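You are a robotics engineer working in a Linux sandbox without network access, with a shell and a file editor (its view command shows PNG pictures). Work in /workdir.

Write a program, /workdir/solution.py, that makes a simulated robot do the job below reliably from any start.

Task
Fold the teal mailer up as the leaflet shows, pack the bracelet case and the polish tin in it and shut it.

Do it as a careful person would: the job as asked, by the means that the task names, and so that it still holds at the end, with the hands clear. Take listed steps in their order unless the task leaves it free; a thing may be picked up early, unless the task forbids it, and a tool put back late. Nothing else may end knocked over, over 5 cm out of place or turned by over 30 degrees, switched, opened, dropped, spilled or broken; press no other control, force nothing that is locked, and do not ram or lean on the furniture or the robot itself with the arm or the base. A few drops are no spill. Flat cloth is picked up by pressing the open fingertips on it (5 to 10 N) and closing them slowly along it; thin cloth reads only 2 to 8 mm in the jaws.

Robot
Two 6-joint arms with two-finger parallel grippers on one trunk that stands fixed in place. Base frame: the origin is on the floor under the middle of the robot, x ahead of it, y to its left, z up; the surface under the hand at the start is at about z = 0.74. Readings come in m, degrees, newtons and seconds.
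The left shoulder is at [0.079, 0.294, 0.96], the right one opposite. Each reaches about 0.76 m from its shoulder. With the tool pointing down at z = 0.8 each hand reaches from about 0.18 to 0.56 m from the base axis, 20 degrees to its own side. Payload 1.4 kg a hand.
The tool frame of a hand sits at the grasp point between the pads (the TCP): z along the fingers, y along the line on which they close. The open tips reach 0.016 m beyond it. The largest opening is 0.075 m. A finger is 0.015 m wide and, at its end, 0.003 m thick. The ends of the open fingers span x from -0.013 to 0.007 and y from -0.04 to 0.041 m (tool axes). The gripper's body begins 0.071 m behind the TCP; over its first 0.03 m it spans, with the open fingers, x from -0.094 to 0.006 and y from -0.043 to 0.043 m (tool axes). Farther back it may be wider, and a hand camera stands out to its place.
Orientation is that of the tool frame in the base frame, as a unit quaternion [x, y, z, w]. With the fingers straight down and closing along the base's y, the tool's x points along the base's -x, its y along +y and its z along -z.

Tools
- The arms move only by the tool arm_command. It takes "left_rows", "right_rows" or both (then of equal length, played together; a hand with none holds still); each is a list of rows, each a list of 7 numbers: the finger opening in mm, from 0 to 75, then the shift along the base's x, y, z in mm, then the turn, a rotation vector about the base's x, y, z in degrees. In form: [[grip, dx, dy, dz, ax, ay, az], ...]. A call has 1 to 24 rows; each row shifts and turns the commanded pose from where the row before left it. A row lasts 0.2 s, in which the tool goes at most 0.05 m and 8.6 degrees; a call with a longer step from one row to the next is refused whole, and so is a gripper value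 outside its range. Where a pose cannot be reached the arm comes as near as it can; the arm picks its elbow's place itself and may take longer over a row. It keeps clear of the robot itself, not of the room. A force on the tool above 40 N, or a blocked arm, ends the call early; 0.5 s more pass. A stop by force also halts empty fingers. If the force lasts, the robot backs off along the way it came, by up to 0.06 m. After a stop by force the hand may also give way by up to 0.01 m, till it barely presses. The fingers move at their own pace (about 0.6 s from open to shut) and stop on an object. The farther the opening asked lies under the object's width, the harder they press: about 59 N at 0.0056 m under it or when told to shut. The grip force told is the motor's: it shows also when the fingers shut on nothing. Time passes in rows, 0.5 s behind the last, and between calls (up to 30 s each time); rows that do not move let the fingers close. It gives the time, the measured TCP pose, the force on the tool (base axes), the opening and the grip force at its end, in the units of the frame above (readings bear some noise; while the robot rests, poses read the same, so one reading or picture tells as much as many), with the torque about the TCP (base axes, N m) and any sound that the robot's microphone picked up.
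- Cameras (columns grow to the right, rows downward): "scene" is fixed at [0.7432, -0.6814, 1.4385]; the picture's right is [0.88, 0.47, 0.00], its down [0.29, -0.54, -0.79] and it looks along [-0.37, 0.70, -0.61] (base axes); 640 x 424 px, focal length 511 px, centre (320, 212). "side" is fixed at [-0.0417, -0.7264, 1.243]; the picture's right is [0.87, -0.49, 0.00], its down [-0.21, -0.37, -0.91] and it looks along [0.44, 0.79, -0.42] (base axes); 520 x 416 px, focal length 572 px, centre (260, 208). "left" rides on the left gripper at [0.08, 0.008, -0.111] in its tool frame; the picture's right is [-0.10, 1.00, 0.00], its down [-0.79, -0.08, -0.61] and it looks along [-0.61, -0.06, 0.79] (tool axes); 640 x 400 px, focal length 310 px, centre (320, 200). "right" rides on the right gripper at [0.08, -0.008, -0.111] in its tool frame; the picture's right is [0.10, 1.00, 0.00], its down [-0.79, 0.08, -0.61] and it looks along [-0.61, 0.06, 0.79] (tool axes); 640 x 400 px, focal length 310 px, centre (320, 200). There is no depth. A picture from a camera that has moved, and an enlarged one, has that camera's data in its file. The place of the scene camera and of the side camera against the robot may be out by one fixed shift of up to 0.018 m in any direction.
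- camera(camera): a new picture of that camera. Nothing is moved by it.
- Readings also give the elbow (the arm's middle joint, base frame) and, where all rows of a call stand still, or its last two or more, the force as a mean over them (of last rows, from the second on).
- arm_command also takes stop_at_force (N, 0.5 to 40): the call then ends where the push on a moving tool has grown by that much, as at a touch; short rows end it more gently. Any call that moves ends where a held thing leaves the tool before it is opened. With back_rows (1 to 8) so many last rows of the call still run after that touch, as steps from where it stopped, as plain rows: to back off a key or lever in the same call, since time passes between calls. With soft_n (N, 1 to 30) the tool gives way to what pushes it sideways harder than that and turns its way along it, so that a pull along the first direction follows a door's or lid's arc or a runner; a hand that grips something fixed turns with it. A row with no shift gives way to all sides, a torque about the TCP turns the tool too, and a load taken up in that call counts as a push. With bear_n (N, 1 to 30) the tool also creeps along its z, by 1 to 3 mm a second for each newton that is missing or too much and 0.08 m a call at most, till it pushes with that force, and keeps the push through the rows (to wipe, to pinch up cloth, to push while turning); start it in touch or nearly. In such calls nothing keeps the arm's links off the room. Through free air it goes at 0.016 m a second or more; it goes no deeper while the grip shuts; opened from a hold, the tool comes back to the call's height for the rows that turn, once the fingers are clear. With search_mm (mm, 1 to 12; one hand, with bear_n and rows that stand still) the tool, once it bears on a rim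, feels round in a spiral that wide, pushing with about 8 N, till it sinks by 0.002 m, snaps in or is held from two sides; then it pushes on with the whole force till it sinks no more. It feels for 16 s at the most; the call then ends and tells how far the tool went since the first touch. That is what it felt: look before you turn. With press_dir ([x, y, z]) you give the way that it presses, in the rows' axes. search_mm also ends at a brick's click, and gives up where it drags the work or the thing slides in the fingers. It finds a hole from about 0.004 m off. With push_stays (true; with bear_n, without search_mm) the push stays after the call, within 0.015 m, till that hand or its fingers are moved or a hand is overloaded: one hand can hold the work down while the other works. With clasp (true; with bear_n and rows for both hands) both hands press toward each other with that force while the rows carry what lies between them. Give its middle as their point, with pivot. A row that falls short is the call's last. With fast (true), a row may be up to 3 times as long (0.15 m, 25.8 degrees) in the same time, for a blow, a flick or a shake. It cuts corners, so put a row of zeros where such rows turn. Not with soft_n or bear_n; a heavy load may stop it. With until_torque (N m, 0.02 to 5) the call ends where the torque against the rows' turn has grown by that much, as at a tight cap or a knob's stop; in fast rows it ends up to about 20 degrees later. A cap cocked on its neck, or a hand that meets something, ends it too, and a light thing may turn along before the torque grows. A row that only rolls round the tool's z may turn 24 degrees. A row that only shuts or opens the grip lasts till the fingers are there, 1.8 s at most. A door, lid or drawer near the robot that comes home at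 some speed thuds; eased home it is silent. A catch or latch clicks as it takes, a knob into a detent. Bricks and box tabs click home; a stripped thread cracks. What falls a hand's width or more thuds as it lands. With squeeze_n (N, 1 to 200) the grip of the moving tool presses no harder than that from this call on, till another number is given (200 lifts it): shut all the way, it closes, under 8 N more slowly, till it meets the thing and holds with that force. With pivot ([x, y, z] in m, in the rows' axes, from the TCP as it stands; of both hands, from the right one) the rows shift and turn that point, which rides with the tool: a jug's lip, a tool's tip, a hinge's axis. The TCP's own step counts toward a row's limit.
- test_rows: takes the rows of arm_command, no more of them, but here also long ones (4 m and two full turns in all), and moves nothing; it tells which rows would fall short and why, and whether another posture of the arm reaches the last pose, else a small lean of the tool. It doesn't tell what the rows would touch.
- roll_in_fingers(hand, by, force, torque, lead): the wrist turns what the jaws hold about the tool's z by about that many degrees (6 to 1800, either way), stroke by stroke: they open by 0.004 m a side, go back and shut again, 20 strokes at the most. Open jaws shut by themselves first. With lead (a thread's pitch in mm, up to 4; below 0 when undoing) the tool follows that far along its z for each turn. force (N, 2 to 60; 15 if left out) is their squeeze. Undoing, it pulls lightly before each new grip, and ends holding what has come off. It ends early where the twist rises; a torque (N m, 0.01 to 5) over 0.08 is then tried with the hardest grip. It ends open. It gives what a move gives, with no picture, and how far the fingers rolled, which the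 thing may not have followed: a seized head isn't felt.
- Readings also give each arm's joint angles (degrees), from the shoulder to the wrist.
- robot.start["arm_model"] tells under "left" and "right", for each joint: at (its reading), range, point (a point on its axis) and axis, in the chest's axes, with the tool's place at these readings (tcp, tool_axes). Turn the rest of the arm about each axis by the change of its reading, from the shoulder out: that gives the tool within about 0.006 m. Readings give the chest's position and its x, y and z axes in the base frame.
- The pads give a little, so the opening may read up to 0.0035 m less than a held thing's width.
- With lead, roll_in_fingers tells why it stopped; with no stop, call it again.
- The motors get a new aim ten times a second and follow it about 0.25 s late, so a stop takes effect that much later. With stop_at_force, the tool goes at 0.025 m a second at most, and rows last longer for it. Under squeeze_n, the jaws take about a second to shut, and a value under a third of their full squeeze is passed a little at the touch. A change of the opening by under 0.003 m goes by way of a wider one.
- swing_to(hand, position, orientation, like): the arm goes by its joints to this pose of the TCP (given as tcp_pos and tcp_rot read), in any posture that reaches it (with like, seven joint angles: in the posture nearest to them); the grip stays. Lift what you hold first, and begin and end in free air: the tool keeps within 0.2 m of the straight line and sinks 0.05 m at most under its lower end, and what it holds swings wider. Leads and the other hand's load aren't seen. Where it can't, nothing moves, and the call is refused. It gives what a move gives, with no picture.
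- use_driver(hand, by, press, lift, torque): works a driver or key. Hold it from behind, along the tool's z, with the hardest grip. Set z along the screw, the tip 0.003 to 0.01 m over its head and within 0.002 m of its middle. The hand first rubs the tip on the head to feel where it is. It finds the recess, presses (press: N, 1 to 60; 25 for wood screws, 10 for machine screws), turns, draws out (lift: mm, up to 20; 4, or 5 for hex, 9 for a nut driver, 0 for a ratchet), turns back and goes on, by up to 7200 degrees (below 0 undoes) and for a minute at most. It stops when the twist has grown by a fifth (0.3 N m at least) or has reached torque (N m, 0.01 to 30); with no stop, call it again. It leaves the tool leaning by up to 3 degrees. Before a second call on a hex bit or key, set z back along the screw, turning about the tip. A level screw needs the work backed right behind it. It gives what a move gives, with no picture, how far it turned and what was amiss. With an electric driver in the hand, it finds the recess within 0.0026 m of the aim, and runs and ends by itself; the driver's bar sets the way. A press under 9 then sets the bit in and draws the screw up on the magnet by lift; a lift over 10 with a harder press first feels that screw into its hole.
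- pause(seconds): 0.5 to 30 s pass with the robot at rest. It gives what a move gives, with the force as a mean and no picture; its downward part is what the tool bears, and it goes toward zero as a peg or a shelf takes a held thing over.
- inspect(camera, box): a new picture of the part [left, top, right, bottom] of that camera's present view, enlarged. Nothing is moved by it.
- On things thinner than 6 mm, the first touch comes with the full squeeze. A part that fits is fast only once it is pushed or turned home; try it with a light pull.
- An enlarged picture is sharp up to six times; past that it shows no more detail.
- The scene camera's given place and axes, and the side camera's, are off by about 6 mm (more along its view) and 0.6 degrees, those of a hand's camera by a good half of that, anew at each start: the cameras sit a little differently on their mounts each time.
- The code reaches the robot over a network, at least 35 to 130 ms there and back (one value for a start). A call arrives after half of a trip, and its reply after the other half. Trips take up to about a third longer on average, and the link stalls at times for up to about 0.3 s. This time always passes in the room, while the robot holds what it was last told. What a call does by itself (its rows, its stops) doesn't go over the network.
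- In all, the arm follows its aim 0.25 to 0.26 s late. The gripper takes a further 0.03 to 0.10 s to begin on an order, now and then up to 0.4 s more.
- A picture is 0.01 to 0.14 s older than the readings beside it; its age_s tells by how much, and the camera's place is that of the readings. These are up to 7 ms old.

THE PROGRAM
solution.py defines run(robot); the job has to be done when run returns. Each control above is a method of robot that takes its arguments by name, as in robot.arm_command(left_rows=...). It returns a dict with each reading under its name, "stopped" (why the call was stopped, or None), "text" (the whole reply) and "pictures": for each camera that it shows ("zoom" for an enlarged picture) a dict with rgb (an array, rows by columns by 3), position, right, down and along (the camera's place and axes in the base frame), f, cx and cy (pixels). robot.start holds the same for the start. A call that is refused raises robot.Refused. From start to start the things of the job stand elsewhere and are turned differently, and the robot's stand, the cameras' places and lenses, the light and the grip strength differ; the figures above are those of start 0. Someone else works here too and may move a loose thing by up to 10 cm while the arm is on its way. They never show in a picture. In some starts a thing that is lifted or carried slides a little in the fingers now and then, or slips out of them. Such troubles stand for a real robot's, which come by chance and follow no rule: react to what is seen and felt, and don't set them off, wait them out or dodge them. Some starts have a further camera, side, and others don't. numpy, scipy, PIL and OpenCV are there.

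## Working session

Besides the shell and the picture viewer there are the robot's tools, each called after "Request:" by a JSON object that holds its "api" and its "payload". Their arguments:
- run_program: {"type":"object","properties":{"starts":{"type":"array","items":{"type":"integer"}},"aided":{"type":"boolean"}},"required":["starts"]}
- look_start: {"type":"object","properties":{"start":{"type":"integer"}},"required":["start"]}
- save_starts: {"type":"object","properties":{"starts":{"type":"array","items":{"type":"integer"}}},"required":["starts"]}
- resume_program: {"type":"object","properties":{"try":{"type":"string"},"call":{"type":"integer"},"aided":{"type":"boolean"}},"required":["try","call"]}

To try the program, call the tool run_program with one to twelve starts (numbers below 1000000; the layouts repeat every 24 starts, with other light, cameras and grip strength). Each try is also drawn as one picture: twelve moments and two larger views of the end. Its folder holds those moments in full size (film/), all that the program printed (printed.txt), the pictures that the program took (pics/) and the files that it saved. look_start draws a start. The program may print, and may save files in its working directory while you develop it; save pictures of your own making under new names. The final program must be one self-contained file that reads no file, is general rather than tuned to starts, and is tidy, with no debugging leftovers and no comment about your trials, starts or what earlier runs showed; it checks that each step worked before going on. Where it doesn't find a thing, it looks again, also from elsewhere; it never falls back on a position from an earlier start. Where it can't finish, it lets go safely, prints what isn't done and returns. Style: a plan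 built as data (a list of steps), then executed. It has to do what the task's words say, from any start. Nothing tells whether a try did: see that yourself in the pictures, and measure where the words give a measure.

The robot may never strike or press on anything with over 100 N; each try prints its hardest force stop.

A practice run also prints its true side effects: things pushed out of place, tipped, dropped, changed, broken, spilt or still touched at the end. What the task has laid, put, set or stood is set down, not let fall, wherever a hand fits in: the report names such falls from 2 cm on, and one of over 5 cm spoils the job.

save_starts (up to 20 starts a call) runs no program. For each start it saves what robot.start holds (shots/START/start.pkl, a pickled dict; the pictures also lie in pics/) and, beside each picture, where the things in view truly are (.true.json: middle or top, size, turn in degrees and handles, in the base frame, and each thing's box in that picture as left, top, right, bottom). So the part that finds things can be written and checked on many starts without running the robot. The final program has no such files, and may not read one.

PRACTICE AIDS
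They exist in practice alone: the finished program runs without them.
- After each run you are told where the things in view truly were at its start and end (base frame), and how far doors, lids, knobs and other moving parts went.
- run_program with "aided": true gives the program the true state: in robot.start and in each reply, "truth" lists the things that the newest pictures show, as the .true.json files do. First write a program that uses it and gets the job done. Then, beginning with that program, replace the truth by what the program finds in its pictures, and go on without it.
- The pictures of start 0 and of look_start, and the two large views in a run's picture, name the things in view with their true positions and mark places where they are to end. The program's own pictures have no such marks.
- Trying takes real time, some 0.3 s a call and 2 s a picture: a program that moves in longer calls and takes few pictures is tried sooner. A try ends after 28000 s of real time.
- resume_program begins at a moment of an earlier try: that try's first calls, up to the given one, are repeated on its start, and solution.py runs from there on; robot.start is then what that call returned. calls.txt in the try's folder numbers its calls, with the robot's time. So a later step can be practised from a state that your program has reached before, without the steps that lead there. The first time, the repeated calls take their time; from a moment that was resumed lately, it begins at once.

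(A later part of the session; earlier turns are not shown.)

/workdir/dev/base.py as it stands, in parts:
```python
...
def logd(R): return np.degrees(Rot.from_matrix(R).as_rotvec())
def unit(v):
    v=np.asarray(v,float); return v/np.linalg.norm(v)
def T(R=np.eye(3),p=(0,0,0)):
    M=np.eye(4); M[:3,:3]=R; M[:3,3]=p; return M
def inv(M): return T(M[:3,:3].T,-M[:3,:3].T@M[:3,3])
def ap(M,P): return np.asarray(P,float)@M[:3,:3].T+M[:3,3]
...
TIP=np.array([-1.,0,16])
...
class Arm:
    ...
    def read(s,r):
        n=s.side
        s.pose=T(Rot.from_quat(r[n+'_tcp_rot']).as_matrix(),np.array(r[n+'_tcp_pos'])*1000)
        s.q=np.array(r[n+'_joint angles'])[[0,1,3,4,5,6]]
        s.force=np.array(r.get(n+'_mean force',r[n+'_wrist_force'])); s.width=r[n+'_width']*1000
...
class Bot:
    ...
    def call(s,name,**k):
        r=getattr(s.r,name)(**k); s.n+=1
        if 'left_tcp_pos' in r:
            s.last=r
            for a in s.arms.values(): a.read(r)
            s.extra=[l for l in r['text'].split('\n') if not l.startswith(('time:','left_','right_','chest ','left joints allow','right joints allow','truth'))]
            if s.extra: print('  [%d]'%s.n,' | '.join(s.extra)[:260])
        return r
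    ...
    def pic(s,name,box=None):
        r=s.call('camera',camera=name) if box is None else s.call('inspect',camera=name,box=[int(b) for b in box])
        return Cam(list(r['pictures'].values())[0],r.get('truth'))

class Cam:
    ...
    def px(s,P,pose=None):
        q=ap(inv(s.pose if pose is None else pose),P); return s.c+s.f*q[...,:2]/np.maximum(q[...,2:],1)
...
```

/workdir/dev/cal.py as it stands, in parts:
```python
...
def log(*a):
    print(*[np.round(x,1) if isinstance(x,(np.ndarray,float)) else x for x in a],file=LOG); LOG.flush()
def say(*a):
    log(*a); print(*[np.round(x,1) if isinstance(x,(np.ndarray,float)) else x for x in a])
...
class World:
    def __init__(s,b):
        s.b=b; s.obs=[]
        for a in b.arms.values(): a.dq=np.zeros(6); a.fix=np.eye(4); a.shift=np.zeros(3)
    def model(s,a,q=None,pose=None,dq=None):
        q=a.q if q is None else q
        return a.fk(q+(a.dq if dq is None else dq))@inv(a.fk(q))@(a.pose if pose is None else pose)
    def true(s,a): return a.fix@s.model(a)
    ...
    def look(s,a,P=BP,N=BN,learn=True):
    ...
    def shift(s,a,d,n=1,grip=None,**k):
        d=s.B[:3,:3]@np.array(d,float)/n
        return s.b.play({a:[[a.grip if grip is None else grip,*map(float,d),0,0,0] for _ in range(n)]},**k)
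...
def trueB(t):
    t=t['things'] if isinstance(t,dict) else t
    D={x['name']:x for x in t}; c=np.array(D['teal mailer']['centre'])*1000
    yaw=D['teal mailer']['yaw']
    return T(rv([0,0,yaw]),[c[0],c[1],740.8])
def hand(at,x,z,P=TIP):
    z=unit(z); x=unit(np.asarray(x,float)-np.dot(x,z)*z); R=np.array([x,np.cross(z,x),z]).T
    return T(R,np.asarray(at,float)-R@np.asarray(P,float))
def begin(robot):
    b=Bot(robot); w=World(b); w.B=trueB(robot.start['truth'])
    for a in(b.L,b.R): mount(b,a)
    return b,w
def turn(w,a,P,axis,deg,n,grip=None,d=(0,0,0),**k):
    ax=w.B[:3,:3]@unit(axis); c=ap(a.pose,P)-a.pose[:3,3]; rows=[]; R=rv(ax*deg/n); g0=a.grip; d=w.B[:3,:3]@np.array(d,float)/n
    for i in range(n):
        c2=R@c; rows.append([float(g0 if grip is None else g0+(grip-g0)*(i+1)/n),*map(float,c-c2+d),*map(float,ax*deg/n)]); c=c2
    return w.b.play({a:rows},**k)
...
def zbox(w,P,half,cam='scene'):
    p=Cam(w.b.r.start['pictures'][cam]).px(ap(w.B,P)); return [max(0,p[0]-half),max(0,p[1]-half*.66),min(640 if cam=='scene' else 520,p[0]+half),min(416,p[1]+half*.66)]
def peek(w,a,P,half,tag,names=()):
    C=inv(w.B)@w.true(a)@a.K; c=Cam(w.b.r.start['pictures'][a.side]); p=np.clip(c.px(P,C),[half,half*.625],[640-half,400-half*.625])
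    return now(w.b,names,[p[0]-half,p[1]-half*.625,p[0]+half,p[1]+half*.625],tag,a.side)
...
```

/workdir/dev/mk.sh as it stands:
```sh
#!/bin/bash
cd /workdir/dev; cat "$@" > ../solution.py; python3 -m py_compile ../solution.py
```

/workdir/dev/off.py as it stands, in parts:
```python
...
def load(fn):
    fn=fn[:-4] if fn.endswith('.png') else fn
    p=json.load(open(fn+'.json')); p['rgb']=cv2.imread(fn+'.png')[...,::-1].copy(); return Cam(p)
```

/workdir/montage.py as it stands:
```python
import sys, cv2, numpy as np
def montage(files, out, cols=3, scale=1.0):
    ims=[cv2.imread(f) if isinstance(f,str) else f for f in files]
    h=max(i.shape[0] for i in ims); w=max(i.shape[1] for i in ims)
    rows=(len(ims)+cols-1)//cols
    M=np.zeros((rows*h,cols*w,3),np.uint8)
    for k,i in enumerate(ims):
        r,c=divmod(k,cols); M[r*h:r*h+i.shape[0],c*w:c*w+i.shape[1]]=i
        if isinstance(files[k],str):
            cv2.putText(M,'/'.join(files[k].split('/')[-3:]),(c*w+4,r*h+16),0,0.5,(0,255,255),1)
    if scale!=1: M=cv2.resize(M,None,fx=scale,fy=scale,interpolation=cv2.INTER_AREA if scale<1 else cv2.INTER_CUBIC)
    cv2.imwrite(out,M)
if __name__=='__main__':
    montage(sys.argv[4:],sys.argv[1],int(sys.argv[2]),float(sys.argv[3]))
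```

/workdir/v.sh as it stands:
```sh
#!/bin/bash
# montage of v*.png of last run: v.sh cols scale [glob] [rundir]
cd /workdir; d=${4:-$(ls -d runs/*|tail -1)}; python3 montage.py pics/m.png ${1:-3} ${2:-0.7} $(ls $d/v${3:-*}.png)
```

View /workdir/pics/m.png

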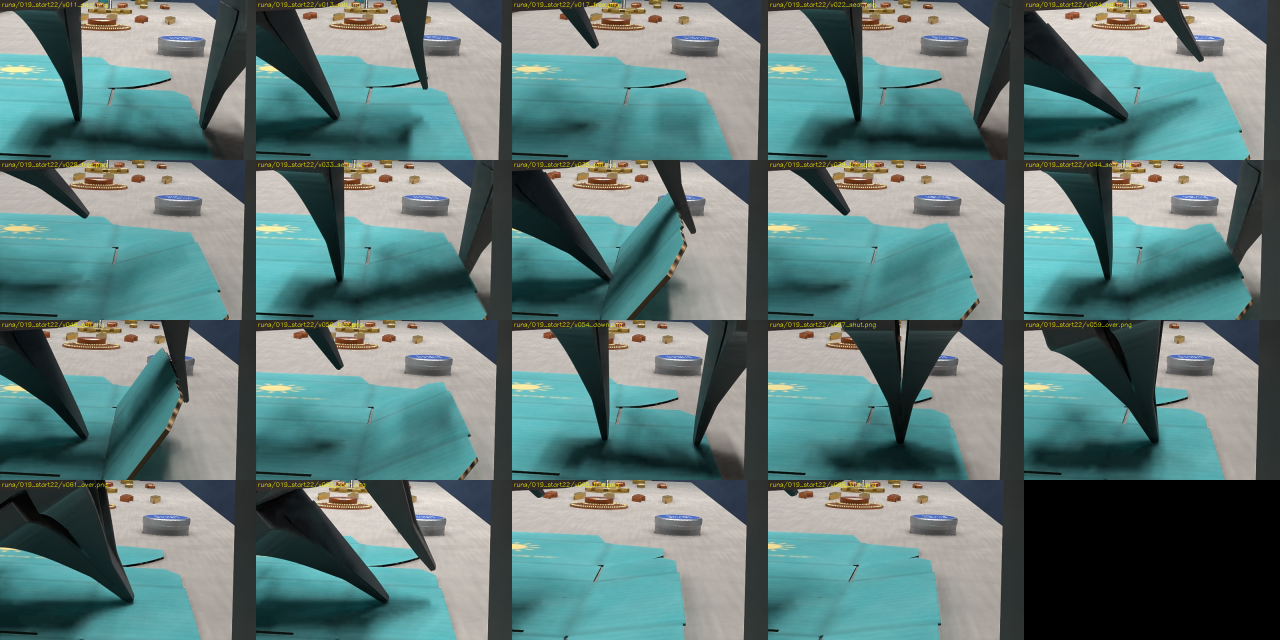

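```bash
cd /workdir
python3 -c "
import json,glob
names={}
for s in range(24):
    D={}
    for f in glob.glob(f'shots/{s}/pics/*.true.json'):
        d=json.load(open(f)); t=d['things'] if isinstance(d,dict) else d
        for x in t: D[x['name']]=x
    print(s,[(k[:12],[round(v*1000) for v in x.get('centre',x.get('top'))[:2]],x.get('yaw')) for k,x in D.items() if not k.startswith(('teal','brace','polish'))][:4])
"; sed -n 1,40p dev/a1.py | head -40
```

```text
0 [('copper face ', [450, -600], -90.0)]
1 []
2 []
3 []
4 []
5 []
6 []
7 [('copper face ', [500, -700], -90.0)]
8 []
9 [('copper face ', [500, -650], -90.0), ('straight bra', [392, -797], 86.0)]
10 []
11 []
12 []
13 []
14 []
15 [('copper face ', [500, -700], -90.0), ('straight bra', [547, -847], 87.0), ('wavy copper ', [441, -852], 89.0)]
16 []
17 []
18 []
19 []
20 []
21 [('copper face ', [400, -650], -90.0)]
22 []
23 []
for f in 'base vis0 off'.split(): exec(open(f'/workdir/dev/{f}.py').read())
d='/workdir/runs/006_start0'
B=T(rv([0,0,171.2]),[433.3,13.9,740.8])
P,N=outline(HALF)
ims=[]
for fn in sorted(glob.glob(d+'/pics/04*_zoom.png')):
    cam=load(fn); C,ok,e,n,res=pnp(cam,inv(B)@cam.pose,P,N,(40,30,20,10,8),(.3,5))
    print(fn[-12:],ok.sum(),res.std(),(B@C)[:3,3]-cam.pose[:3,3],logd((B@C)[:3,:3]@cam.pose[:3,:3].T))
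    if not ims: D=B@C@inv(cam.pose)
    k=3; U,V=np.meshgrid(np.arange(-160*k,160*k)/k,np.arange(305*k,-195*k,-1)/k)
    px=cam.px(np.stack([U,V,U*0+.8],-1),inv(B)@D@cam.pose).astype('f')
    ims.append(cv2.remap(cam.rgb[...,::-1],px[...,0],px[...,1],cv2.INTER_CUBIC))
a=ims[0]
for i in ims[1:]:
    m=cv2.erode((i.sum(2)>0).astype('u1'),np.ones((9,9)))>0; a[m]=i[m]
poly=np.r_[HALF,HALF[-2:0:-1]*[-1,1]]
cv2.polylines(a,[np.int32(np.c_[(poly[:,0]+160)*k,(305-poly[:,1])*k]*8)],True,(0,0,255),1,cv2.LINE_AA,3)
cv2.imwrite('/workdir/pics/m.png',a)
```

```bash
cd /workdir/dev; cat > a5.py <<'EOF'
for f in 'base vis0 off'.split(): exec(open(f'/workdir/dev/{f}.py').read())
ims=[]
for s in range(24):
    k=4.2; Y,X=np.meshgrid(np.arange(600,-600,-k),np.arange(850,50,-k)); P=np.stack([X,Y,X*0+740],-1)
    acc=[]
    for n in('scene','side'):
        cam=load(f'/workdir/shots/{s}/pics/000_{n}.png'); px=cam.px(P).astype('f'); acc.append(cv2.remap(cam.rgb[...,::-1],px[...,0],px[...,1],cv2.INTER_LINEAR))
    a=np.where((acc[0].max(2)>=acc[1].max(2)*.6)[...,None],acc[0],acc[1]).copy()
    for x in range(100,850,100): cv2.line(a,(140,int((850-x)/k)),(146,int((850-x)/k)),(0,0,255),1)
    cv2.putText(a,str(s),(3,14),0,.5,(0,255,255),1); ims.append(a)
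cv2.imwrite('/workdir/pics/m.png',np.vstack([np.hstack(ims[i:i+5]+[ims[0]*0]*(5-len(ims[i:i+5]))) for i in range(0,24,5)]))
EOF
python3 a5.py
```

```text
(no output)
```

View /workdir/pics/m.png

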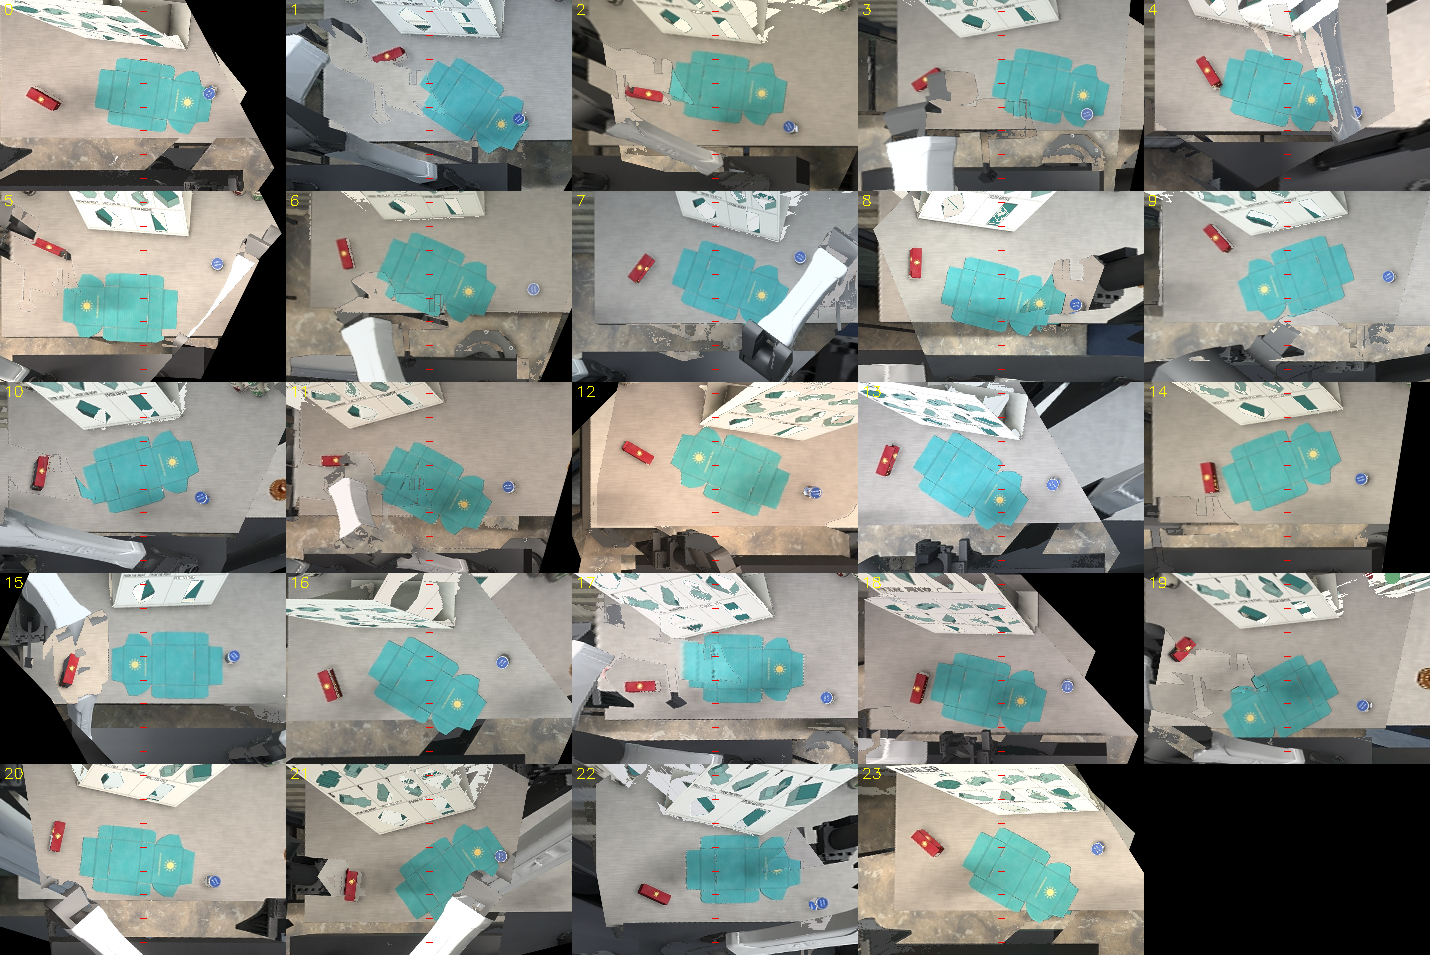

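```bash
cd /workdir/dev
cat > ops.py <<'EOF'
Z=np.array([0,0,1.]); N_=np.array([1.,0,0]); V_=np.array([0,1.,0])
def sind(a): return np.sin(np.radians(a))
def cosd(a): return np.cos(np.radians(a))
SHORT={'front wall':'F','wall top':'T','inner wall':'I','back wall':'B','lid':'L','lid flap':'P'}
for s_,k_ in(('right','r'),('left','l')): SHORT.update({s_+' side':'S'+k_,s_+' front ear':'Ef'+k_,s_+' back ear':'Eb'+k_,s_+' lid wing':'W'+k_})
class Job:
    def __init__(s,robot):
        s.b,s.w=begin(robot); b=s.b; s.m=1 if s.w.B[0,0]<0 else -1; s.M=np.array([s.m,1,1.])
        s.bk,s.fr=(b.R,b.L) if s.m>0 else (b.L,b.R); s.ang={}
    def pose(s,at,bulk,z=-Z,side=None,g=0,dx=0):
        z=unit(np.asarray(z,float)*s.M); x=-np.asarray(bulk,float)*s.M; y=np.cross(z,x)
        P=np.array([dx,0 if side is None else np.sign(y@(np.asarray(side)*s.M))*g/2,16.])
        return hand(np.asarray(at,float)*s.M,x,z,P),g
    def go(s,ways,**k): return s.w.go(ways,**k)
    def tip(s,a,side=None):
        M=inv(s.w.B)@s.w.true(a); return ap(M,[0,0 if side is None else np.sign(M[:3,1]@(np.asarray(side)*s.M))*a.width/2,16])*s.M
    def see(s,tag='',box=(0,0,30,230),cam='scene',sync=True,extra=()):
        c=s.b.pic(cam,zbox(s.w,np.array(box[:3])*s.M,box[3]*511/1150,cam)); t=c.truth; t=t['things'] if isinstance(t,dict) else t
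        cv2.imwrite(f'v{s.b.n:03d}_{tag}.png',c.rgb[...,::-1]); nf={'r':'n','l':'f'} if s.m>0 else {'r':'f','l':'n'}; new={}
        for x in t:
            if 'now' in x and x['name'][12:] in SHORT:
                k=SHORT[x['name'][12:]]; k=k[:-1]+nf[k[-1]] if k[-1] in 'rl' else k
                if abs(x['now']-s.ang.get(k,0))>.9: new[k]=x['now']
                s.ang[k]=x['now']
        mv=''
        if any(x['name']=='teal mailer' for x in t):
            B=trueB(t); d=inv(s.w.B)@B; tilt=[x['tilt'] for x in t if x['name']=='teal mailer'][0]
            if np.linalg.norm(d[:3,3])>1.5 or abs(d[0,1])>.01 or tilt: mv='moved %s %.0f tilt %s'%(np.round(d[:2,3]*s.M[:2]),logd(d[:3,:3])[2],tilt)
            if sync and not tilt: s.w.B=B
        say(s.b.n,tag,' '.join('%s=%s'%kv for kv in new.items()),mv,*extra)
    def park(s,a):
        sg=1 if a is s.bk else -1
        return s.pose((60,sg*290,170),-N_,g=a.grip)
    def up(s,a,h=100,grip=None):
        z=s.tip(a)[2]; G=inv(s.w.B)@a.fix@s.w.model(a); G[2,3]+=max(0,h-z); s.go({a:(G,a.grip if grip is None else grip)})
    def hold(s,a,at,lean,depth=30):
        z=-Z*cosd(25)-np.asarray(lean)*sind(25); P=lambda h:s.pose((*at,h),-N_,z)
        s.go({a:[P(90),P(8)]},squeeze_n=200); s.go({a:P(-depth)},step=12)
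    def pinch(s,a,H,e,L,th,bulk,roll,d=8,sq=17,press=36,n=3):
        H=np.array(H,float); o=L*cosd(th)+(4 if th<8 else 6); g=min(75,o+d); I=H+e*(o-g)
        P=lambda h,r=0,g=g:s.pose(I+Z*h,bulk,-Z*cosd(r)+e*sind(r),-e,g)
        s.go({a:[P(L*sind(th)+25,1),P(7,1)]},squeeze_n=200); s.go({a:P(-press,1)},step=12)
        s.w.shift(a,(0,0,0),5,grip=0,squeeze_n=sq); w0=a.width; f0=s.b.last[a.side+'_grasp_force']
        M=inv(s.w.B)@s.w.true(a); sg=np.sign(M[:3,1]@(-e*s.M))
        turn(s.w,a,(0,sg*(a.width/2+1.5),16),np.cross(e*s.M,Z),roll,n,d=(0,0,-roll/4))
        ex=(w0,f0,a.width,s.b.last[a.side+'_grasp_force'],a.force)
        s.w.shift(a,(0,0,0),3,grip=min(75,a.width+20),squeeze_n=200); s.w.shift(a,(0,0,press+roll/4+25),3)
        return ex
    def pad(s,H,e,L,th,bulk,r=42,inter=5):
        H=np.array(H,float)
        if th<=90: at=H+e*(L*cosd(th)+.8*sind(th)-inter*np.clip((80-th)/30,0,1))+Z*max(5,L*sind(th)-(L-r))
        else: at=H+e*(r*cosd(th)+.8*sind(th))+Z*(r*sind(th)-.8*cosd(th))
        return s.pose(at,bulk,-Z,e,75)
    def wake(s):
        s.go({s.bk:s.pose((40,100,110),-V_-N_*.6,g=75),s.fr:s.pose((40,-200,130),V_-N_*.6,g=75)}); s.w.look(s.bk); s.w.look(s.fr)
EOF
cat > e10.py <<'EOF'
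def run(robot):
    j=Job(robot); j.wake(); a=j.bk; H=(86,35,0); e=N_
    j.go({j.fr:j.park(j.fr)})
    for k in range(3):
        th=j.ang.get('Sn',0)
        if th>10: break
        ex=j.pinch(a,H,e,57,th,-V_,28 if k==0 else 36,d=4 if k==0 else 7,n=7 if k==0 else 5); j.see('pinch',extra=ex)
    th=j.ang['Sn']
    j.hold(j.fr,(0,-95),-V_); j.see('hold',extra=(j.fr.force,))
    G,g=j.pad(H,e,57,th,-V_,inter=-6); j.go({a:[(T(p=(0,0,40))@G,g),(G,g)]})
    for peak,wait in((70,0),(90,0),(90,20),(120,0),(150,0),(172,0)):
        th=j.ang['Sn']
        j.go({a:[j.pad(H,e,57,t,-V_) for t in np.linspace(th,peak,int((peak-th)/8)+2)]})
        if wait: robot.pause(seconds=wait)
        j.see('peak%d'%peak,extra=(a.force,j.tip(a,e)))
        j.go({a:[j.pad(H,e,57,t,-V_,inter=-4) for t in np.linspace(peak,max(20,peak*.6-25),8)]}); j.see('rel')
EOF
./mk.sh base.py vis0.py cal.py ops.py e10.py; cat > ../r.sh <<'EOF'
#!/bin/bash
cd /workdir; cat $(ls -d runs/*|tail -1)/log.txt
EOF
chmod +x ../r.sh
```

```text
(no output)
```

Request:
{"api": "run_program", "payload": {"starts": [22], "aided": true}}

```text
start 22: the program ran to its end; ended at 91 s after 49 calls; force stops 0; side effects: post mailer front is still touched; picture: runs/020_start22/film.png
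truly, at the start (base frame, m): teal mailer middle [0.39, -0.061, 0.741], turned -179.0 degrees; bracelet case middle [0.285, 0.264, 0.748], turned -115.0 degrees; teal mailer inside top [0.39, -0.062, 0.742], turned -179.0 degrees; polish tin middle [0.242, -0.418, 0.748], turned 7.0 degrees; teal mailer right lid wing middle [0.288, -0.248, 0.741], turned to 0.0 degrees (shut 90.0, open 0.0); teal mailer right front ear middle [0.275, 0.03, 0.741], turned to -0.0 degrees (shut 90.0, open 0.0); teal mailer lid middle [0.392, -0.243, 0.741], turned to -0.0 degrees (shut 90.0, open 0.0); teal mailer wall top middle [0.389, 0.063, 0.741], turned to -0.0 degrees (shut 90.0, open 0.0); teal mailer inner wall middle [0.388, 0.094, 0.741], turned to -0.0 degrees (shut 90.0, open 0.0); teal mailer front wall middle [0.389, 0.033, 0.741], turned to -0.0 degrees (shut 90.0, open 0.0); teal mailer back wall middle [0.391, -0.154, 0.741], turned to -0.0 degrees (shut 90.0, open 0.0); teal mailer right back ear middle [0.276, -0.153, 0.741], turned to 0.0 degrees (shut 90.0, open 0.0); teal mailer lid flap middle [0.392, -0.329, 0.741], turned to -0.0 degrees (shut 90.0, open 0.0); teal mailer right side middle [0.275, -0.062, 0.741], turned to -0.0 degrees (shut 90.0, open 0.0); teal mailer left lid wing middle [0.495, -0.246, 0.741], turned to 0.0 degrees (shut 90.0, open 0.0); teal mailer left back ear middle [0.505, -0.151, 0.741], turned to 0.0 degrees (shut 90.0, open 0.0)
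truly, at the end (base frame, m): teal mailer middle [0.394, -0.065, 0.741], turned -180.0 degrees; bracelet case middle [0.285, 0.264, 0.748], turned -115.0 degrees; teal mailer inside top [0.394, -0.066, 0.742], turned -180.0 degrees; polish tin middle [0.242, -0.418, 0.748], turned 7.0 degrees; teal mailer front wall middle [0.393, 0.028, 0.741], turned to -0.0 degrees (shut 90.0, open 0.0); teal mailer wall top middle [0.393, 0.059, 0.741], turned to 0.5 degrees (shut 90.0, open 0.0); teal mailer right side middle [0.302, -0.066, 0.769], turned to 77.8 degrees (shut 90.0, open 0.0); teal mailer inner wall middle [0.393, 0.089, 0.741], turned to -0.0 degrees (shut 90.0, open 0.0); teal mailer right back ear middle [0.302, -0.157, 0.769], turned to -0.9 degrees (shut 90.0, open 0.0); teal mailer right front ear middle [0.301, 0.026, 0.769], turned to -0.9 degrees (shut 90.0, open 0.0); teal mailer back wall middle [0.395, -0.158, 0.741], turned to 0.0 degrees (shut 90.0, open 0.0); teal mailer left front ear middle [0.508, 0.027, 0.741], turned to 0.4 degrees (shut 90.0, open 0.0); teal mailer left side middle [0.509, -0.064, 0.741], turned to 0.0 degrees (shut 90.0, open 0.0); teal mailer right lid wing middle [0.292, -0.252, 0.741], turned to 0.1 degrees (shut 90.0, open 0.0); teal mailer lid middle [0.395, -0.248, 0.741], turned to -0.0 degrees (shut 90.0, open 0.0); teal mailer left back ear middle [0.509, -0.156, 0.741], turned to 0.4 degrees (shut 90.0, open 0.0)
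truly, parts that move: teal mailer right lid wing turns from 90 (shut) to 0 (open) degrees: 0 at the start, 0 to 0.1 on the way, 0.1 at the end; teal mailer right front ear turns from 90 (shut) to 0 (open) degrees: -0 at the start, -6.6 to -0 on the way, -0.9 at the end; teal mailer lid turns from 90 (shut) to 0 (open) degrees: -0 at the start, -0.2 to 0.1 on the way, -0 at the end; teal mailer wall top turns from 90 (shut) to 0 (open) degrees: -0 at the start, -0 to 0.5 on the way, 0.5 at the end; teal mailer inner wall turns from 90 (shut) to 0 (open) degrees: -0 at the start, -0 to -0 on the way, -0 at the end; teal mailer front wall turns from 90 (shut) to 0 (open) degrees: -0 at the start, -0.1 to 0.4 on the way, -0 at the end; teal mailer back wall turns from 90 (shut) to 0 (open) degrees: -0 at the start, -0.6 to 0.3 on the way, 0 at the end; teal mailer right back ear turns from 90 (shut) to 0 (open) degrees: 0 at the start, -5.4 to 0.2 on the way, -0.9 at the end
13 pinch Sn=7.9  61.3 14.5 54.3 5.0 [-0.6 -1.4 19.2]
20 pinch Sn=16.2 moved [-3.  0.] -1 tilt 0 61.4 14.6 53.2 14.3 [ 0.1 -0.5 17.5]
23 hold  moved [0. 2.] 0 tilt 0 [-4.1  6.5 16.5]
26 peak70 Sn=55.6 Ebf=-0.9  [-4.2 -2.1  0.3] [115.6  37.7  39.8]
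28 rel Sn=25.7 Ebf=0.5 
30 peak90 Sn=80.2 Ebf=-0.8  [-6.4 -3.6  0.5] [94.8 36.6 43.7]
32 rel Sn=38.5 Ebf=0.4 
34 peak90 Sn=82.1  [-4.4 -4.   1.3] [93.2 35.  44.7]
36 rel Sn=46.9 
38 peak120 Sn=102.7  [-3.7 -1.1  0.2] [75.2 35.2 40.1]
40 rel Sn=52.9 
42 peak150 Sn=135.8  [-2.7 -0.3  2.8] [60.2 36.  26.1]
44 rel Sn=69.4 
46 peak172 Sn=144.3 Efn=-6.6 Ebn=-5.4  [-3.1  0.2  6.9] [53.6 34.8 23.6]
48 rel Sn=77.9 Ebn=-0.9 Efn=-0.9
```

```bash
cd /workdir; ./v.sh 5 0.42
```

```text
(no output)
```

View /workdir/pics/m.png

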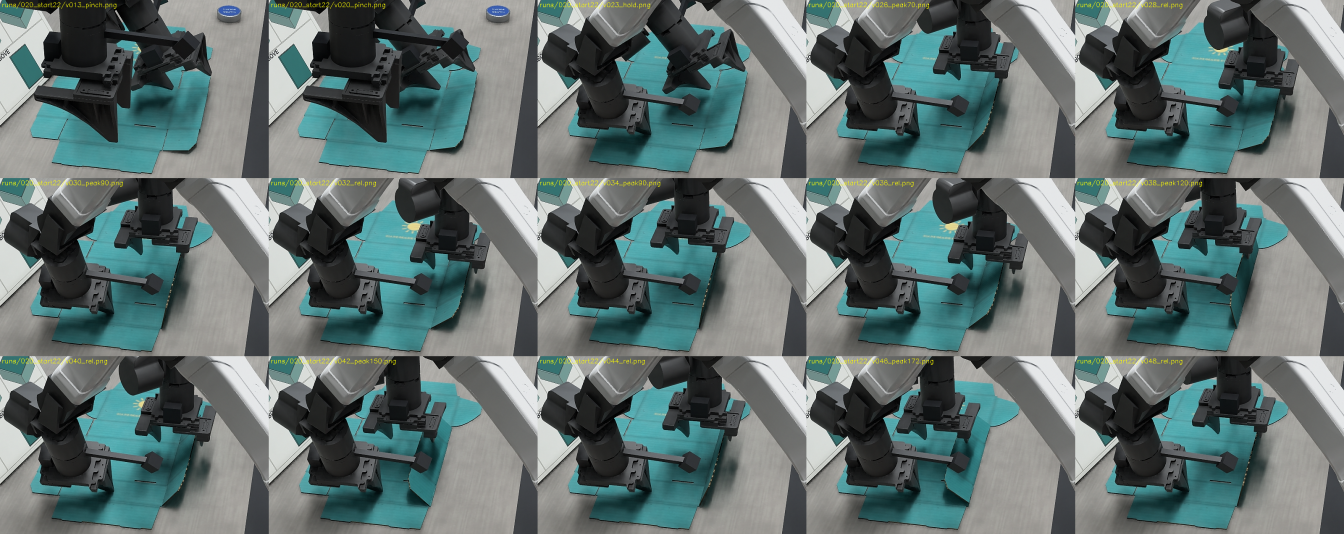

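```bash
cd /workdir/dev
cat >> ops.py <<'EOF'
import io,base64
def save(j):
    class P(pickle.Pickler):
        def persistent_id(s,o):
            if o is j.b.r: return 'robot'
            if isinstance(o,type) and globals().get(o.__name__) is o and o.__module__==Job.__module__: return o.__name__
    j.b.last={k:v for k,v in j.b.last.items() if k not in('pictures','truth')}
    with open(f'state{j.b.n}.pkl','wb') as f: P(f).dump(j)
    print('saved',j.b.n)
def restore(robot):
    class U(pickle.Unpickler):
        def persistent_load(s,p): return robot if p=='robot' else globals()[p]
    return U(io.BytesIO(base64.b64decode(STATE))).load()
EOF
python3 - <<'EOF'
s=open('cal.py').read()
s=s.replace("s.b=b; s.obs=[]","s.b=b; s.obs=[]; s.cams={n:Cam({**p,'rgb':None}) for n,p in b.r.start['pictures'].items()}")
s=s.replace("Cam(w.b.r.start['pictures'][cam])","w.cams[cam]").replace("Cam(w.b.r.start['pictures'][a.side])","w.cams[a.side]")
open('cal.py','w').write(s)
EOF
cat > mkr.sh <<'EOF'
#!/bin/bash
# mkr.sh RUN CALL files...
cd /workdir/dev; f=$(ls -d ../runs/$1*)/state$2.pkl; shift; shift; cat "$@" > ../solution.py; echo "STATE='$(base64 -w0 $f)'" >> ../solution.py; python3 -m py_compile ../solution.py
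EOF
chmod +x mkr.sh
cat > e11.py <<'EOF'
def run(robot):
    j=Job(robot); j.wake(); a=j.bk; H=(86,35,0); e=N_
    j.go({j.fr:j.park(j.fr)})
    for k in range(3):
        th=j.ang.get('Sn',0)
        if th>10: break
        ex=j.pinch(a,H,e,57,th,-V_,28 if k==0 else 36,d=4 if k==0 else 7,n=7 if k==0 else 5); j.see('pinch',extra=ex)
    th=j.ang['Sn']
    j.hold(j.fr,(-15,-95),-V_); j.see('hold',extra=(j.fr.force,))
    G,g=j.pad(H,e,57,th,-V_,inter=-6); j.go({a:[(T(p=(0,0,40))@G,g),(G,g)]})
    for peak,wait in((100,0),(100,10),(100,30),(100,90),(100,180),(10,60)):
        th=j.ang['Sn']
        if peak>th: j.go({a:[j.pad(H,e,57,t,-V_) for t in np.linspace(th,peak,int((peak-th)/8)+2)]})
        for k in range(0,wait,30): robot.pause(seconds=min(30,wait)); j.b.n+=1
        j.see('peak%d'%peak,extra=(wait,a.force,j.tip(a,e)))
        if peak>th: j.go({a:[j.pad(H,e,57,t,-V_,inter=-4) for t in np.linspace(peak,max(20,peak*.6-25),8)]}); j.see('rel')
    save(j)
EOF
./mk.sh base.py vis0.py cal.py ops.py e11.py
```

```text
(no output)
```

Request:
{"api": "run_program", "payload": {"starts": [22], "aided": true}}

```text
start 22: the program ran to its end; ended at 440 s after 58 calls; force stops 0; side effects: post mailer front is still touched; picture: runs/021_start22/film.png
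truly, at the start (base frame, m): teal mailer middle [0.39, -0.061, 0.741], turned -179.0 degrees; bracelet case middle [0.285, 0.264, 0.748], turned -115.0 degrees; teal mailer inside top [0.39, -0.062, 0.742], turned -179.0 degrees; polish tin middle [0.242, -0.418, 0.748], turned 7.0 degrees; teal mailer right lid wing middle [0.288, -0.248, 0.741], turned to 0.0 degrees (shut 90.0, open 0.0); teal mailer right front ear middle [0.275, 0.03, 0.741], turned to -0.0 degrees (shut 90.0, open 0.0); teal mailer lid middle [0.392, -0.243, 0.741], turned to -0.0 degrees (shut 90.0, open 0.0); teal mailer wall top middle [0.389, 0.063, 0.741], turned to -0.0 degrees (shut 90.0, open 0.0); teal mailer inner wall middle [0.388, 0.094, 0.741], turned to -0.0 degrees (shut 90.0, open 0.0); teal mailer front wall middle [0.389, 0.033, 0.741], turned to -0.0 degrees (shut 90.0, open 0.0); teal mailer back wall middle [0.391, -0.154, 0.741], turned to -0.0 degrees (shut 90.0, open 0.0); teal mailer right back ear middle [0.276, -0.153, 0.741], turned to 0.0 degrees (shut 90.0, open 0.0); teal mailer lid flap middle [0.392, -0.329, 0.741], turned to -0.0 degrees (shut 90.0, open 0.0); teal mailer right side middle [0.275, -0.062, 0.741], turned to -0.0 degrees (shut 90.0, open 0.0); teal mailer left lid wing middle [0.495, -0.246, 0.741], turned to 0.0 degrees (shut 90.0, open 0.0); teal mailer left back ear middle [0.505, -0.151, 0.741], turned to 0.0 degrees (shut 90.0, open 0.0)
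truly, at the end (base frame, m): teal mailer middle [0.395, -0.07, 0.741], turned -180.0 degrees; bracelet case middle [0.285, 0.264, 0.748], turned -115.0 degrees; teal mailer inside top [0.395, -0.071, 0.742], turned -180.0 degrees; polish tin middle [0.242, -0.418, 0.748], turned 7.0 degrees; teal mailer front wall middle [0.395, 0.024, 0.741], turned to -0.0 degrees (shut 90.0, open 0.0); teal mailer wall top middle [0.395, 0.054, 0.741], turned to 0.6 degrees (shut 90.0, open 0.0); teal mailer right side middle [0.292, -0.07, 0.764], turned to 52.5 degrees (shut 90.0, open 0.0); teal mailer inner wall middle [0.395, 0.085, 0.741], turned to -0.0 degrees (shut 90.0, open 0.0); teal mailer right back ear middle [0.292, -0.162, 0.763], turned to 0.1 degrees (shut 90.0, open 0.0); teal mailer left front ear middle [0.509, 0.022, 0.741], turned to 0.2 degrees (shut 90.0, open 0.0); teal mailer back wall middle [0.396, -0.163, 0.741], turned to -0.0 degrees (shut 90.0, open 0.0); teal mailer right front ear middle [0.292, 0.022, 0.763], turned to -0.0 degrees (shut 90.0, open 0.0); teal mailer left side middle [0.51, -0.069, 0.741], turned to 0.0 degrees (shut 90.0, open 0.0); teal mailer right lid wing middle [0.292, -0.256, 0.741], turned to 0.0 degrees (shut 90.0, open 0.0); teal mailer lid middle [0.396, -0.252, 0.741], turned to 0.0 degrees (shut 90.0, open 0.0); teal mailer left back ear middle [0.51, -0.161, 0.741], turned to 0.1 degrees (shut 90.0, open 0.0)
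truly, parts that move: teal mailer right lid wing turns from 90 (shut) to 0 (open) degrees: 0 at the start, 0 to 0.1 on the way, 0 at the end; teal mailer right front ear turns from 90 (shut) to 0 (open) degrees: -0 at the start, -0 to -0 on the way, -0 at the end; teal mailer lid turns from 90 (shut) to 0 (open) degrees: -0 at the start, -0.2 to 0.1 on the way, 0 at the end; teal mailer wall top turns from 90 (shut) to 0 (open) degrees: -0 at the start, -0 to 0.6 on the way, 0.6 at the end; teal mailer inner wall turns from 90 (shut) to 0 (open) degrees: -0 at the start, -0 to -0 on the way, -0 at the end; teal mailer front wall turns from 90 (shut) to 0 (open) degrees: -0 at the start, -0 to -0 on the way, -0 at the end; teal mailer back wall turns from 90 (shut) to 0 (open) degrees: -0 at the start, -0.1 to 0.3 on the way, -0 at the end; teal mailer right back ear turns from 90 (shut) to 0 (open) degrees: 0 at the start, 0 to 0.2 on the way, 0.1 at the end
13 pinch Sn=7.7  61.7 14.1 54.2 5.1 [ 1.5  0.9 17.6]
20 pinch Sn=18.9 moved [-2.  0.] -1 tilt 0 61.9 14.2 53.1 10.4 [-0.3 -0.7 13.9]
23 hold  moved [0. 2.] 0 tilt 0 [-3.2  6.  14.9]
26 peak100 Sn=84.3 moved [-1.  1.] 1 tilt 0 0 [-2.9  0.   1.4] [88.9 38.7 44.9]
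28 rel Sn=41.3 moved [0. 0.] -1 tilt 0
31 peak100 Sn=88.6  10 [-3.5 -1.   0.2] [85.9 35.4 44. ]
33 rel Sn=50.7 
36 peak100 Sn=91.0  30 [-3.  -1.5  1.3] [83.9 34.3 42.9]
38 rel Sn=52.4 
43 peak100 Sn=91.2 moved [-1.  2.] 0 tilt 0 90 [-3.2 -0.1 -0.2] [83.4 33.4 42.7]
45 rel Sn=52.6 
53 peak100 Sn=89.9 moved [-1.  2.] 0 tilt 0 180 [-4.3 -1.9  1. ] [85.2 35.5 43.1]
55 rel Sn=52.6 
58 peak10   60 [-0.8  0.7  1.8] [137.2  33.6  18.8]
saved 58
```

```bash
cd /workdir/dev
python3 - <<'EOF'
s=open('ops.py').read()
s=s.replace("    def wake(s):",'''    def settle(s,a,G,n=2,lim=14):
        G=G[0] if isinstance(G,tuple) else G; tot=np.zeros(3)
        for _ in range(n):
            d=ap(G,TIP)-s.w.tip(a); new=tot+d; new*=min(1,lim/np.linalg.norm(new))
            if np.linalg.norm(d)<1.5: break
            s.w.shift(a,new-tot,2); tot=new
    def wait(s,t): s.b.call('pause',seconds=t)
    def lift(s,a,key,H,e,L,bulk):
        for k in range(4):
            th=s.ang.get(key,0)
            if th>11: break
            ex=s.pinch(a,H,e,L,th,bulk,28 if th<3 else 38,d=5 if th<3 else 7,n=7 if th<3 else 6); s.see('pinch',extra=ex)
    def crease(s,a,key,H,e,L,bulk,peak):
        th=s.ang[key]; r=L-14; P=lambda t,**k:s.pad(H,e,L,t,bulk,r,**k)
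        G,g=P(th,inter=-6); s.go({a:[(T(p=(0,0,40))@G,g),(G,g)]})
        s.go({a:[P(t,inter=8) for t in np.linspace(th,peak,int((peak-th)/9)+2)]}); s.settle(a,P(peak)); s.wait(6); s.see('peak',extra=(a.force,s.tip(a,e)))
        s.go({a:[P(t) for t in np.linspace(peak,.577*peak-14,8)]}); s.up(a,100); s.see('rel')
    def earpose(s,sg,ep,th,r=40,z=25,clear=0,pitch=30):
        d=np.array([-sg*sind(th),ep*cosd(th),0]); nr=np.array([sg*cosd(th),ep*sind(th),0])
        at=np.array([sg*86,ep*62.2,z])+r*d+(1+clear)*nr; at[0]+=sg*4*max(0,cosd(th))
        g=75 if th<70 else np.interp(th,[70,100],[75,0])+(88-abs(at[0]))*np.clip((th-70)/30,0,1)
        return s.pose(at,-ep*V_,-Z*cosd(pitch)-ep*V_*sind(pitch),-sg*N_,g,dx=-7)
    def ear(s,a,sg,ep,peak=140):
        P=lambda t,**k:s.earpose(sg,ep,t,**k)
        s.go({a:[P(0,z=85,clear=14),P(0,clear=14)]}); s.see('at')
        s.go({a:[P(t) for t in np.linspace(0,peak,15)]}); s.settle(a,P(peak),1); s.wait(6); s.see('peak',extra=(a.force,a.width))
        s.go({a:[P(t) for t in np.linspace(peak,.577*peak-14,8)]}); s.up(a,90); s.see('rel')
    def wake(s):''')
open('ops.py','w').write(s)
EOF
cat > e12.py <<'EOF'
def run(robot):
    j=Job(robot); j.wake(); a=j.bk
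    for sg,key in((1,'Sn'),(-1,'Sf')):
        H=(86*sg,35,0); e=N_*sg
        j.go({j.fr:j.park(j.fr)})
        j.lift(a,key,H,e,57,-V_); j.up(a,90)
        j.hold(j.fr,(-10 if sg>0 else 40,-100),-V_)
        j.crease(a,key,H,e,57,-V_,158); j.up(j.fr,100)
    save(j)
    for ep,a,h in((1,j.bk,j.fr),(-1,j.fr,j.bk)):
        j.go({a:j.park(a),h:j.park(h)})
        j.hold(h,(30,-ep*(90 if ep>0 else 135)),-ep*V_)
        for sg in(1,-1): j.ear(a,sg,ep)
        j.up(h,110)
    save(j)
EOF
./mk.sh base.py vis0.py cal.py ops.py e12.py
```

```text
(no output)
```

Request:
{"api": "run_program", "payload": {"starts": [22], "aided": true}}

```text
start 22: the program ran to its end; ended at 226 s after 119 calls; force stops 0; side effects: none; picture: runs/022_start22/film.png
truly, at the start (base frame, m): teal mailer middle [0.39, -0.061, 0.741], turned -179.0 degrees; bracelet case middle [0.285, 0.264, 0.748], turned -115.0 degrees; teal mailer inside top [0.39, -0.062, 0.742], turned -179.0 degrees; polish tin middle [0.242, -0.418, 0.748], turned 7.0 degrees; teal mailer right lid wing middle [0.288, -0.248, 0.741], turned to 0.0 degrees (shut 90.0, open 0.0); teal mailer right front ear middle [0.275, 0.03, 0.741], turned to -0.0 degrees (shut 90.0, open 0.0); teal mailer lid middle [0.392, -0.243, 0.741], turned to -0.0 degrees (shut 90.0, open 0.0); teal mailer wall top middle [0.389, 0.063, 0.741], turned to -0.0 degrees (shut 90.0, open 0.0); teal mailer inner wall middle [0.388, 0.094, 0.741], turned to -0.0 degrees (shut 90.0, open 0.0); teal mailer front wall middle [0.389, 0.033, 0.741], turned to -0.0 degrees (shut 90.0, open 0.0); teal mailer back wall middle [0.391, -0.154, 0.741], turned to -0.0 degrees (shut 90.0, open 0.0); teal mailer right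 back ear middle [0.276, -0.153, 0.741], turned to 0.0 degrees (shut 90.0, open 0.0); teal mailer lid flap middle [0.392, -0.329, 0.741], turned to -0.0 degrees (shut 90.0, open 0.0); teal mailer right side middle [0.275, -0.062, 0.741], turned to -0.0 degrees (shut 90.0, open 0.0); teal mailer left lid wing middle [0.495, -0.246, 0.741], turned to 0.0 degrees (shut 90.0, open 0.0); teal mailer left back ear middle [0.505, -0.151, 0.741], turned to 0.0 degrees (shut 90.0, open 0.0)
truly, at the end (base frame, m): teal mailer middle [0.51, -0.085, 0.741], turned 171.0 degrees; bracelet case middle [0.285, 0.264, 0.748], turned -115.0 degrees; teal mailer inside top [0.509, -0.086, 0.742], turned 171.0 degrees; polish tin middle [0.242, -0.418, 0.748], turned 7.0 degrees; teal mailer right back ear middle [0.408, -0.162, 0.769], turned to -0.2 degrees (shut 90.0, open 0.0); teal mailer right side middle [0.423, -0.072, 0.77], turned to 86.1 degrees (shut 90.0, open 0.0); teal mailer right front ear middle [0.437, 0.019, 0.77], turned to 1.3 degrees (shut 90.0, open 0.0); teal mailer right lid wing middle [0.378, -0.253, 0.741], turned to 0.1 degrees (shut 90.0, open 0.0); teal mailer back wall middle [0.495, -0.177, 0.741], turned to 0.2 degrees (shut 90.0, open 0.0); teal mailer lid middle [0.481, -0.266, 0.741], turned to 0.0 degrees (shut 90.0, open 0.0); teal mailer lid flap middle [0.468, -0.35, 0.741], turned to 0.0 degrees (shut 90.0, open 0.0); teal mailer front wall middle [0.524, 0.007, 0.741], turned to -0.6 degrees (shut 90.0, open 0.0); teal mailer wall top middle [0.529, 0.038, 0.741], turned to 1.0 degrees (shut 90.0, open 0.0); teal mailer left lid wing middle [0.584, -0.285, 0.741], turned to 0.4 degrees (shut 90.0, open 0.0); teal mailer left back ear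 middle [0.608, -0.193, 0.741], turned to 0.7 degrees (shut 90.0, open 0.0); teal mailer inner wall middle [0.533, 0.068, 0.741], turned to 0.2 degrees (shut 90.0, open 0.0)
truly, parts that move: teal mailer right lid wing turns from 90 (shut) to 0 (open) degrees: 0 at the start, 0 to 0.1 on the way, 0.1 at the end; teal mailer right front ear turns from 90 (shut) to 0 (open) degrees: -0 at the start, -9.8 to 10.6 on the way, 1.3 at the end; teal mailer lid turns from 90 (shut) to 0 (open) degrees: -0 at the start, -0.2 to -0 on the way, 0 at the end; teal mailer wall top turns from 90 (shut) to 0 (open) degrees: -0 at the start, -0 to 1.3 on the way, 1 at the end; teal mailer inner wall turns from 90 (shut) to 0 (open) degrees: -0 at the start, -0 to 0.2 on the way, 0.2 at the end; teal mailer front wall turns from 90 (shut) to 0 (open) degrees: -0 at the start, -1.4 to 0.3 on the way, -0.6 at the end; teal mailer back wall turns from 90 (shut) to 0 (open) degrees: -0 at the start, -0 to 0.4 on the way, 0.2 at the end; teal mailer right back ear turns from 90 (shut) to 0 (open) degrees: 0 at the start, -10 to 0.2 on the way, -0.2 at the end
7
89 at  
93 peak   [-0.2 -0.2  0.9] 28.8
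96 rel  
102 at  
106 peak Efn=10.5 Ebn=-2.5 Sn=103.8 F=-1.4 moved [-28.  24.] 3 tilt 0 [-2.4  2.2  0.4] 28.8
109 rel Ebn=-0.2 Efn=1.3 Sn=86.3 moved [ 2. -4.] -7 tilt 0
UNREACHABLE left [667.7  -1.4 822.4] [ 22.1  68.8  35.7  63.1  61.1 -73.3] -153.1
UNREACHABLE left [667.6  -1.4 762.4] [ 22.1  74.3  35.7  57.9  61.1 -73.4] -147.9
  [110] left hand out of reach, approached as far as the arm can: row 4 (row 4: the arm can't take that pose from this posture; short by 0.017 m and 0.0 degrees)
111 at  
UNREACHABLE left [653.8   0.8 762.4] [ 22.3  82.2  19.3  68.5  61.1 -73.9] -146.1
UNREACHABLE left [646.8   1.5 762.4] [ 22.5  82.2  19.3  68.7  61.1 -73.8] -140.2
UNREACHABLE left [639.6   1.  762.4] [ 22.8  82.1  19.3  68.7  61.1 -73.5] -134.5
UNREACHABLE left [ 6.326e+02 -7.000e-01  7.624e+02] [ 23.1  82.1  19.3  68.7  61.2 -73.1] -129.2
UNREACHABLE left [625.8  -3.5 762.4] [ 23.6  82.   19.3  68.6  61.2 -72.6] -124.5
UNREACHABLE left [619.6  -7.4 762.4] [ 24.2  82.   19.3  68.4  61.3 -72. ] -120.4
UNREACHABLE left [614.1 -12.2 762.4] [ 24.8  82.   19.3  68.2  61.4 -71.4] -117.3
UNREACHABLE left [609.4 -17.8 762.4] [ 25.4  82.   19.3  67.9  61.5 -70.7] -115.0
UNREACHABLE left [600.1 -23.1 762.4] [ 26.3  81.9  19.3  67.7  61.6 -69.8] -109.2
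UNREACHABLE left [592.3 -28.9 762.4] [ 27.1  81.9  19.3  67.4  61.8 -68.9] -104.9
UNREACHABLE left [586.  -34.9 762.4] [ 27.8  81.9  19.3  67.1  61.9 -68.1] -101.8
UNREACHABLE left [585.8 -41.7 762.4] [ 28.4  81.9  19.3  66.7  62.  -67.4] -103.6
UNREACHABLE left [586.1 -48.3 762.4] [ 28.9  81.9  19.3  66.3  62.1 -66.8] -105.8
UNREACHABLE left [587.1 -54.3 762.4] [ 29.4  82.   19.3  66.   62.2 -66.3] -108.3
UNREACHABLE left [588.7 -59.7 762.4] [ 29.8  82.   19.3  65.7  62.3 -65.9] -111.1
115 peak   [-2.9  1.6 -0.1] 28.3
UNREACHABLE left [588.7 -59.7 762.4] [ 29.8  88.6   5.8  72.8  62.3 -65.9] -110.9
UNREACHABLE left [587.1 -54.1 762.4] [ 29.4  88.5   5.8  73.1  62.2 -66.4] -107.9
UNREACHABLE left [586.1 -47.7 762.4] [ 28.9  88.5   5.8  73.5  62.1 -66.9] -105.3
UNREACHABLE left [585.8 -40.8 762.4] [ 28.3  88.5   5.8  73.9  62.  -67.6] -103.0
UNREACHABLE left [587.1 -33.8 762.4] [ 27.7  88.4   5.8  74.3  61.9 -68.3] -102.0
UNREACHABLE left [594.  -27.5 762.4] [ 26.9  88.5   5.8  74.6  61.7 -69.2] -105.4
UNREACHABLE left [602.5 -21.6 762.4] [ 26.   88.5   5.8  74.9  61.6 -70.1] -110.4
UNREACHABLE left [610.8 -15.9 762.4] [ 25.2  88.5   5.8  75.2  61.5 -71. ] -115.5
118 rel  
saved 119
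```

```bash
cd /workdir; ./v.sh 5 0.45 '*[tkl]'
```

```text
(no output)
```

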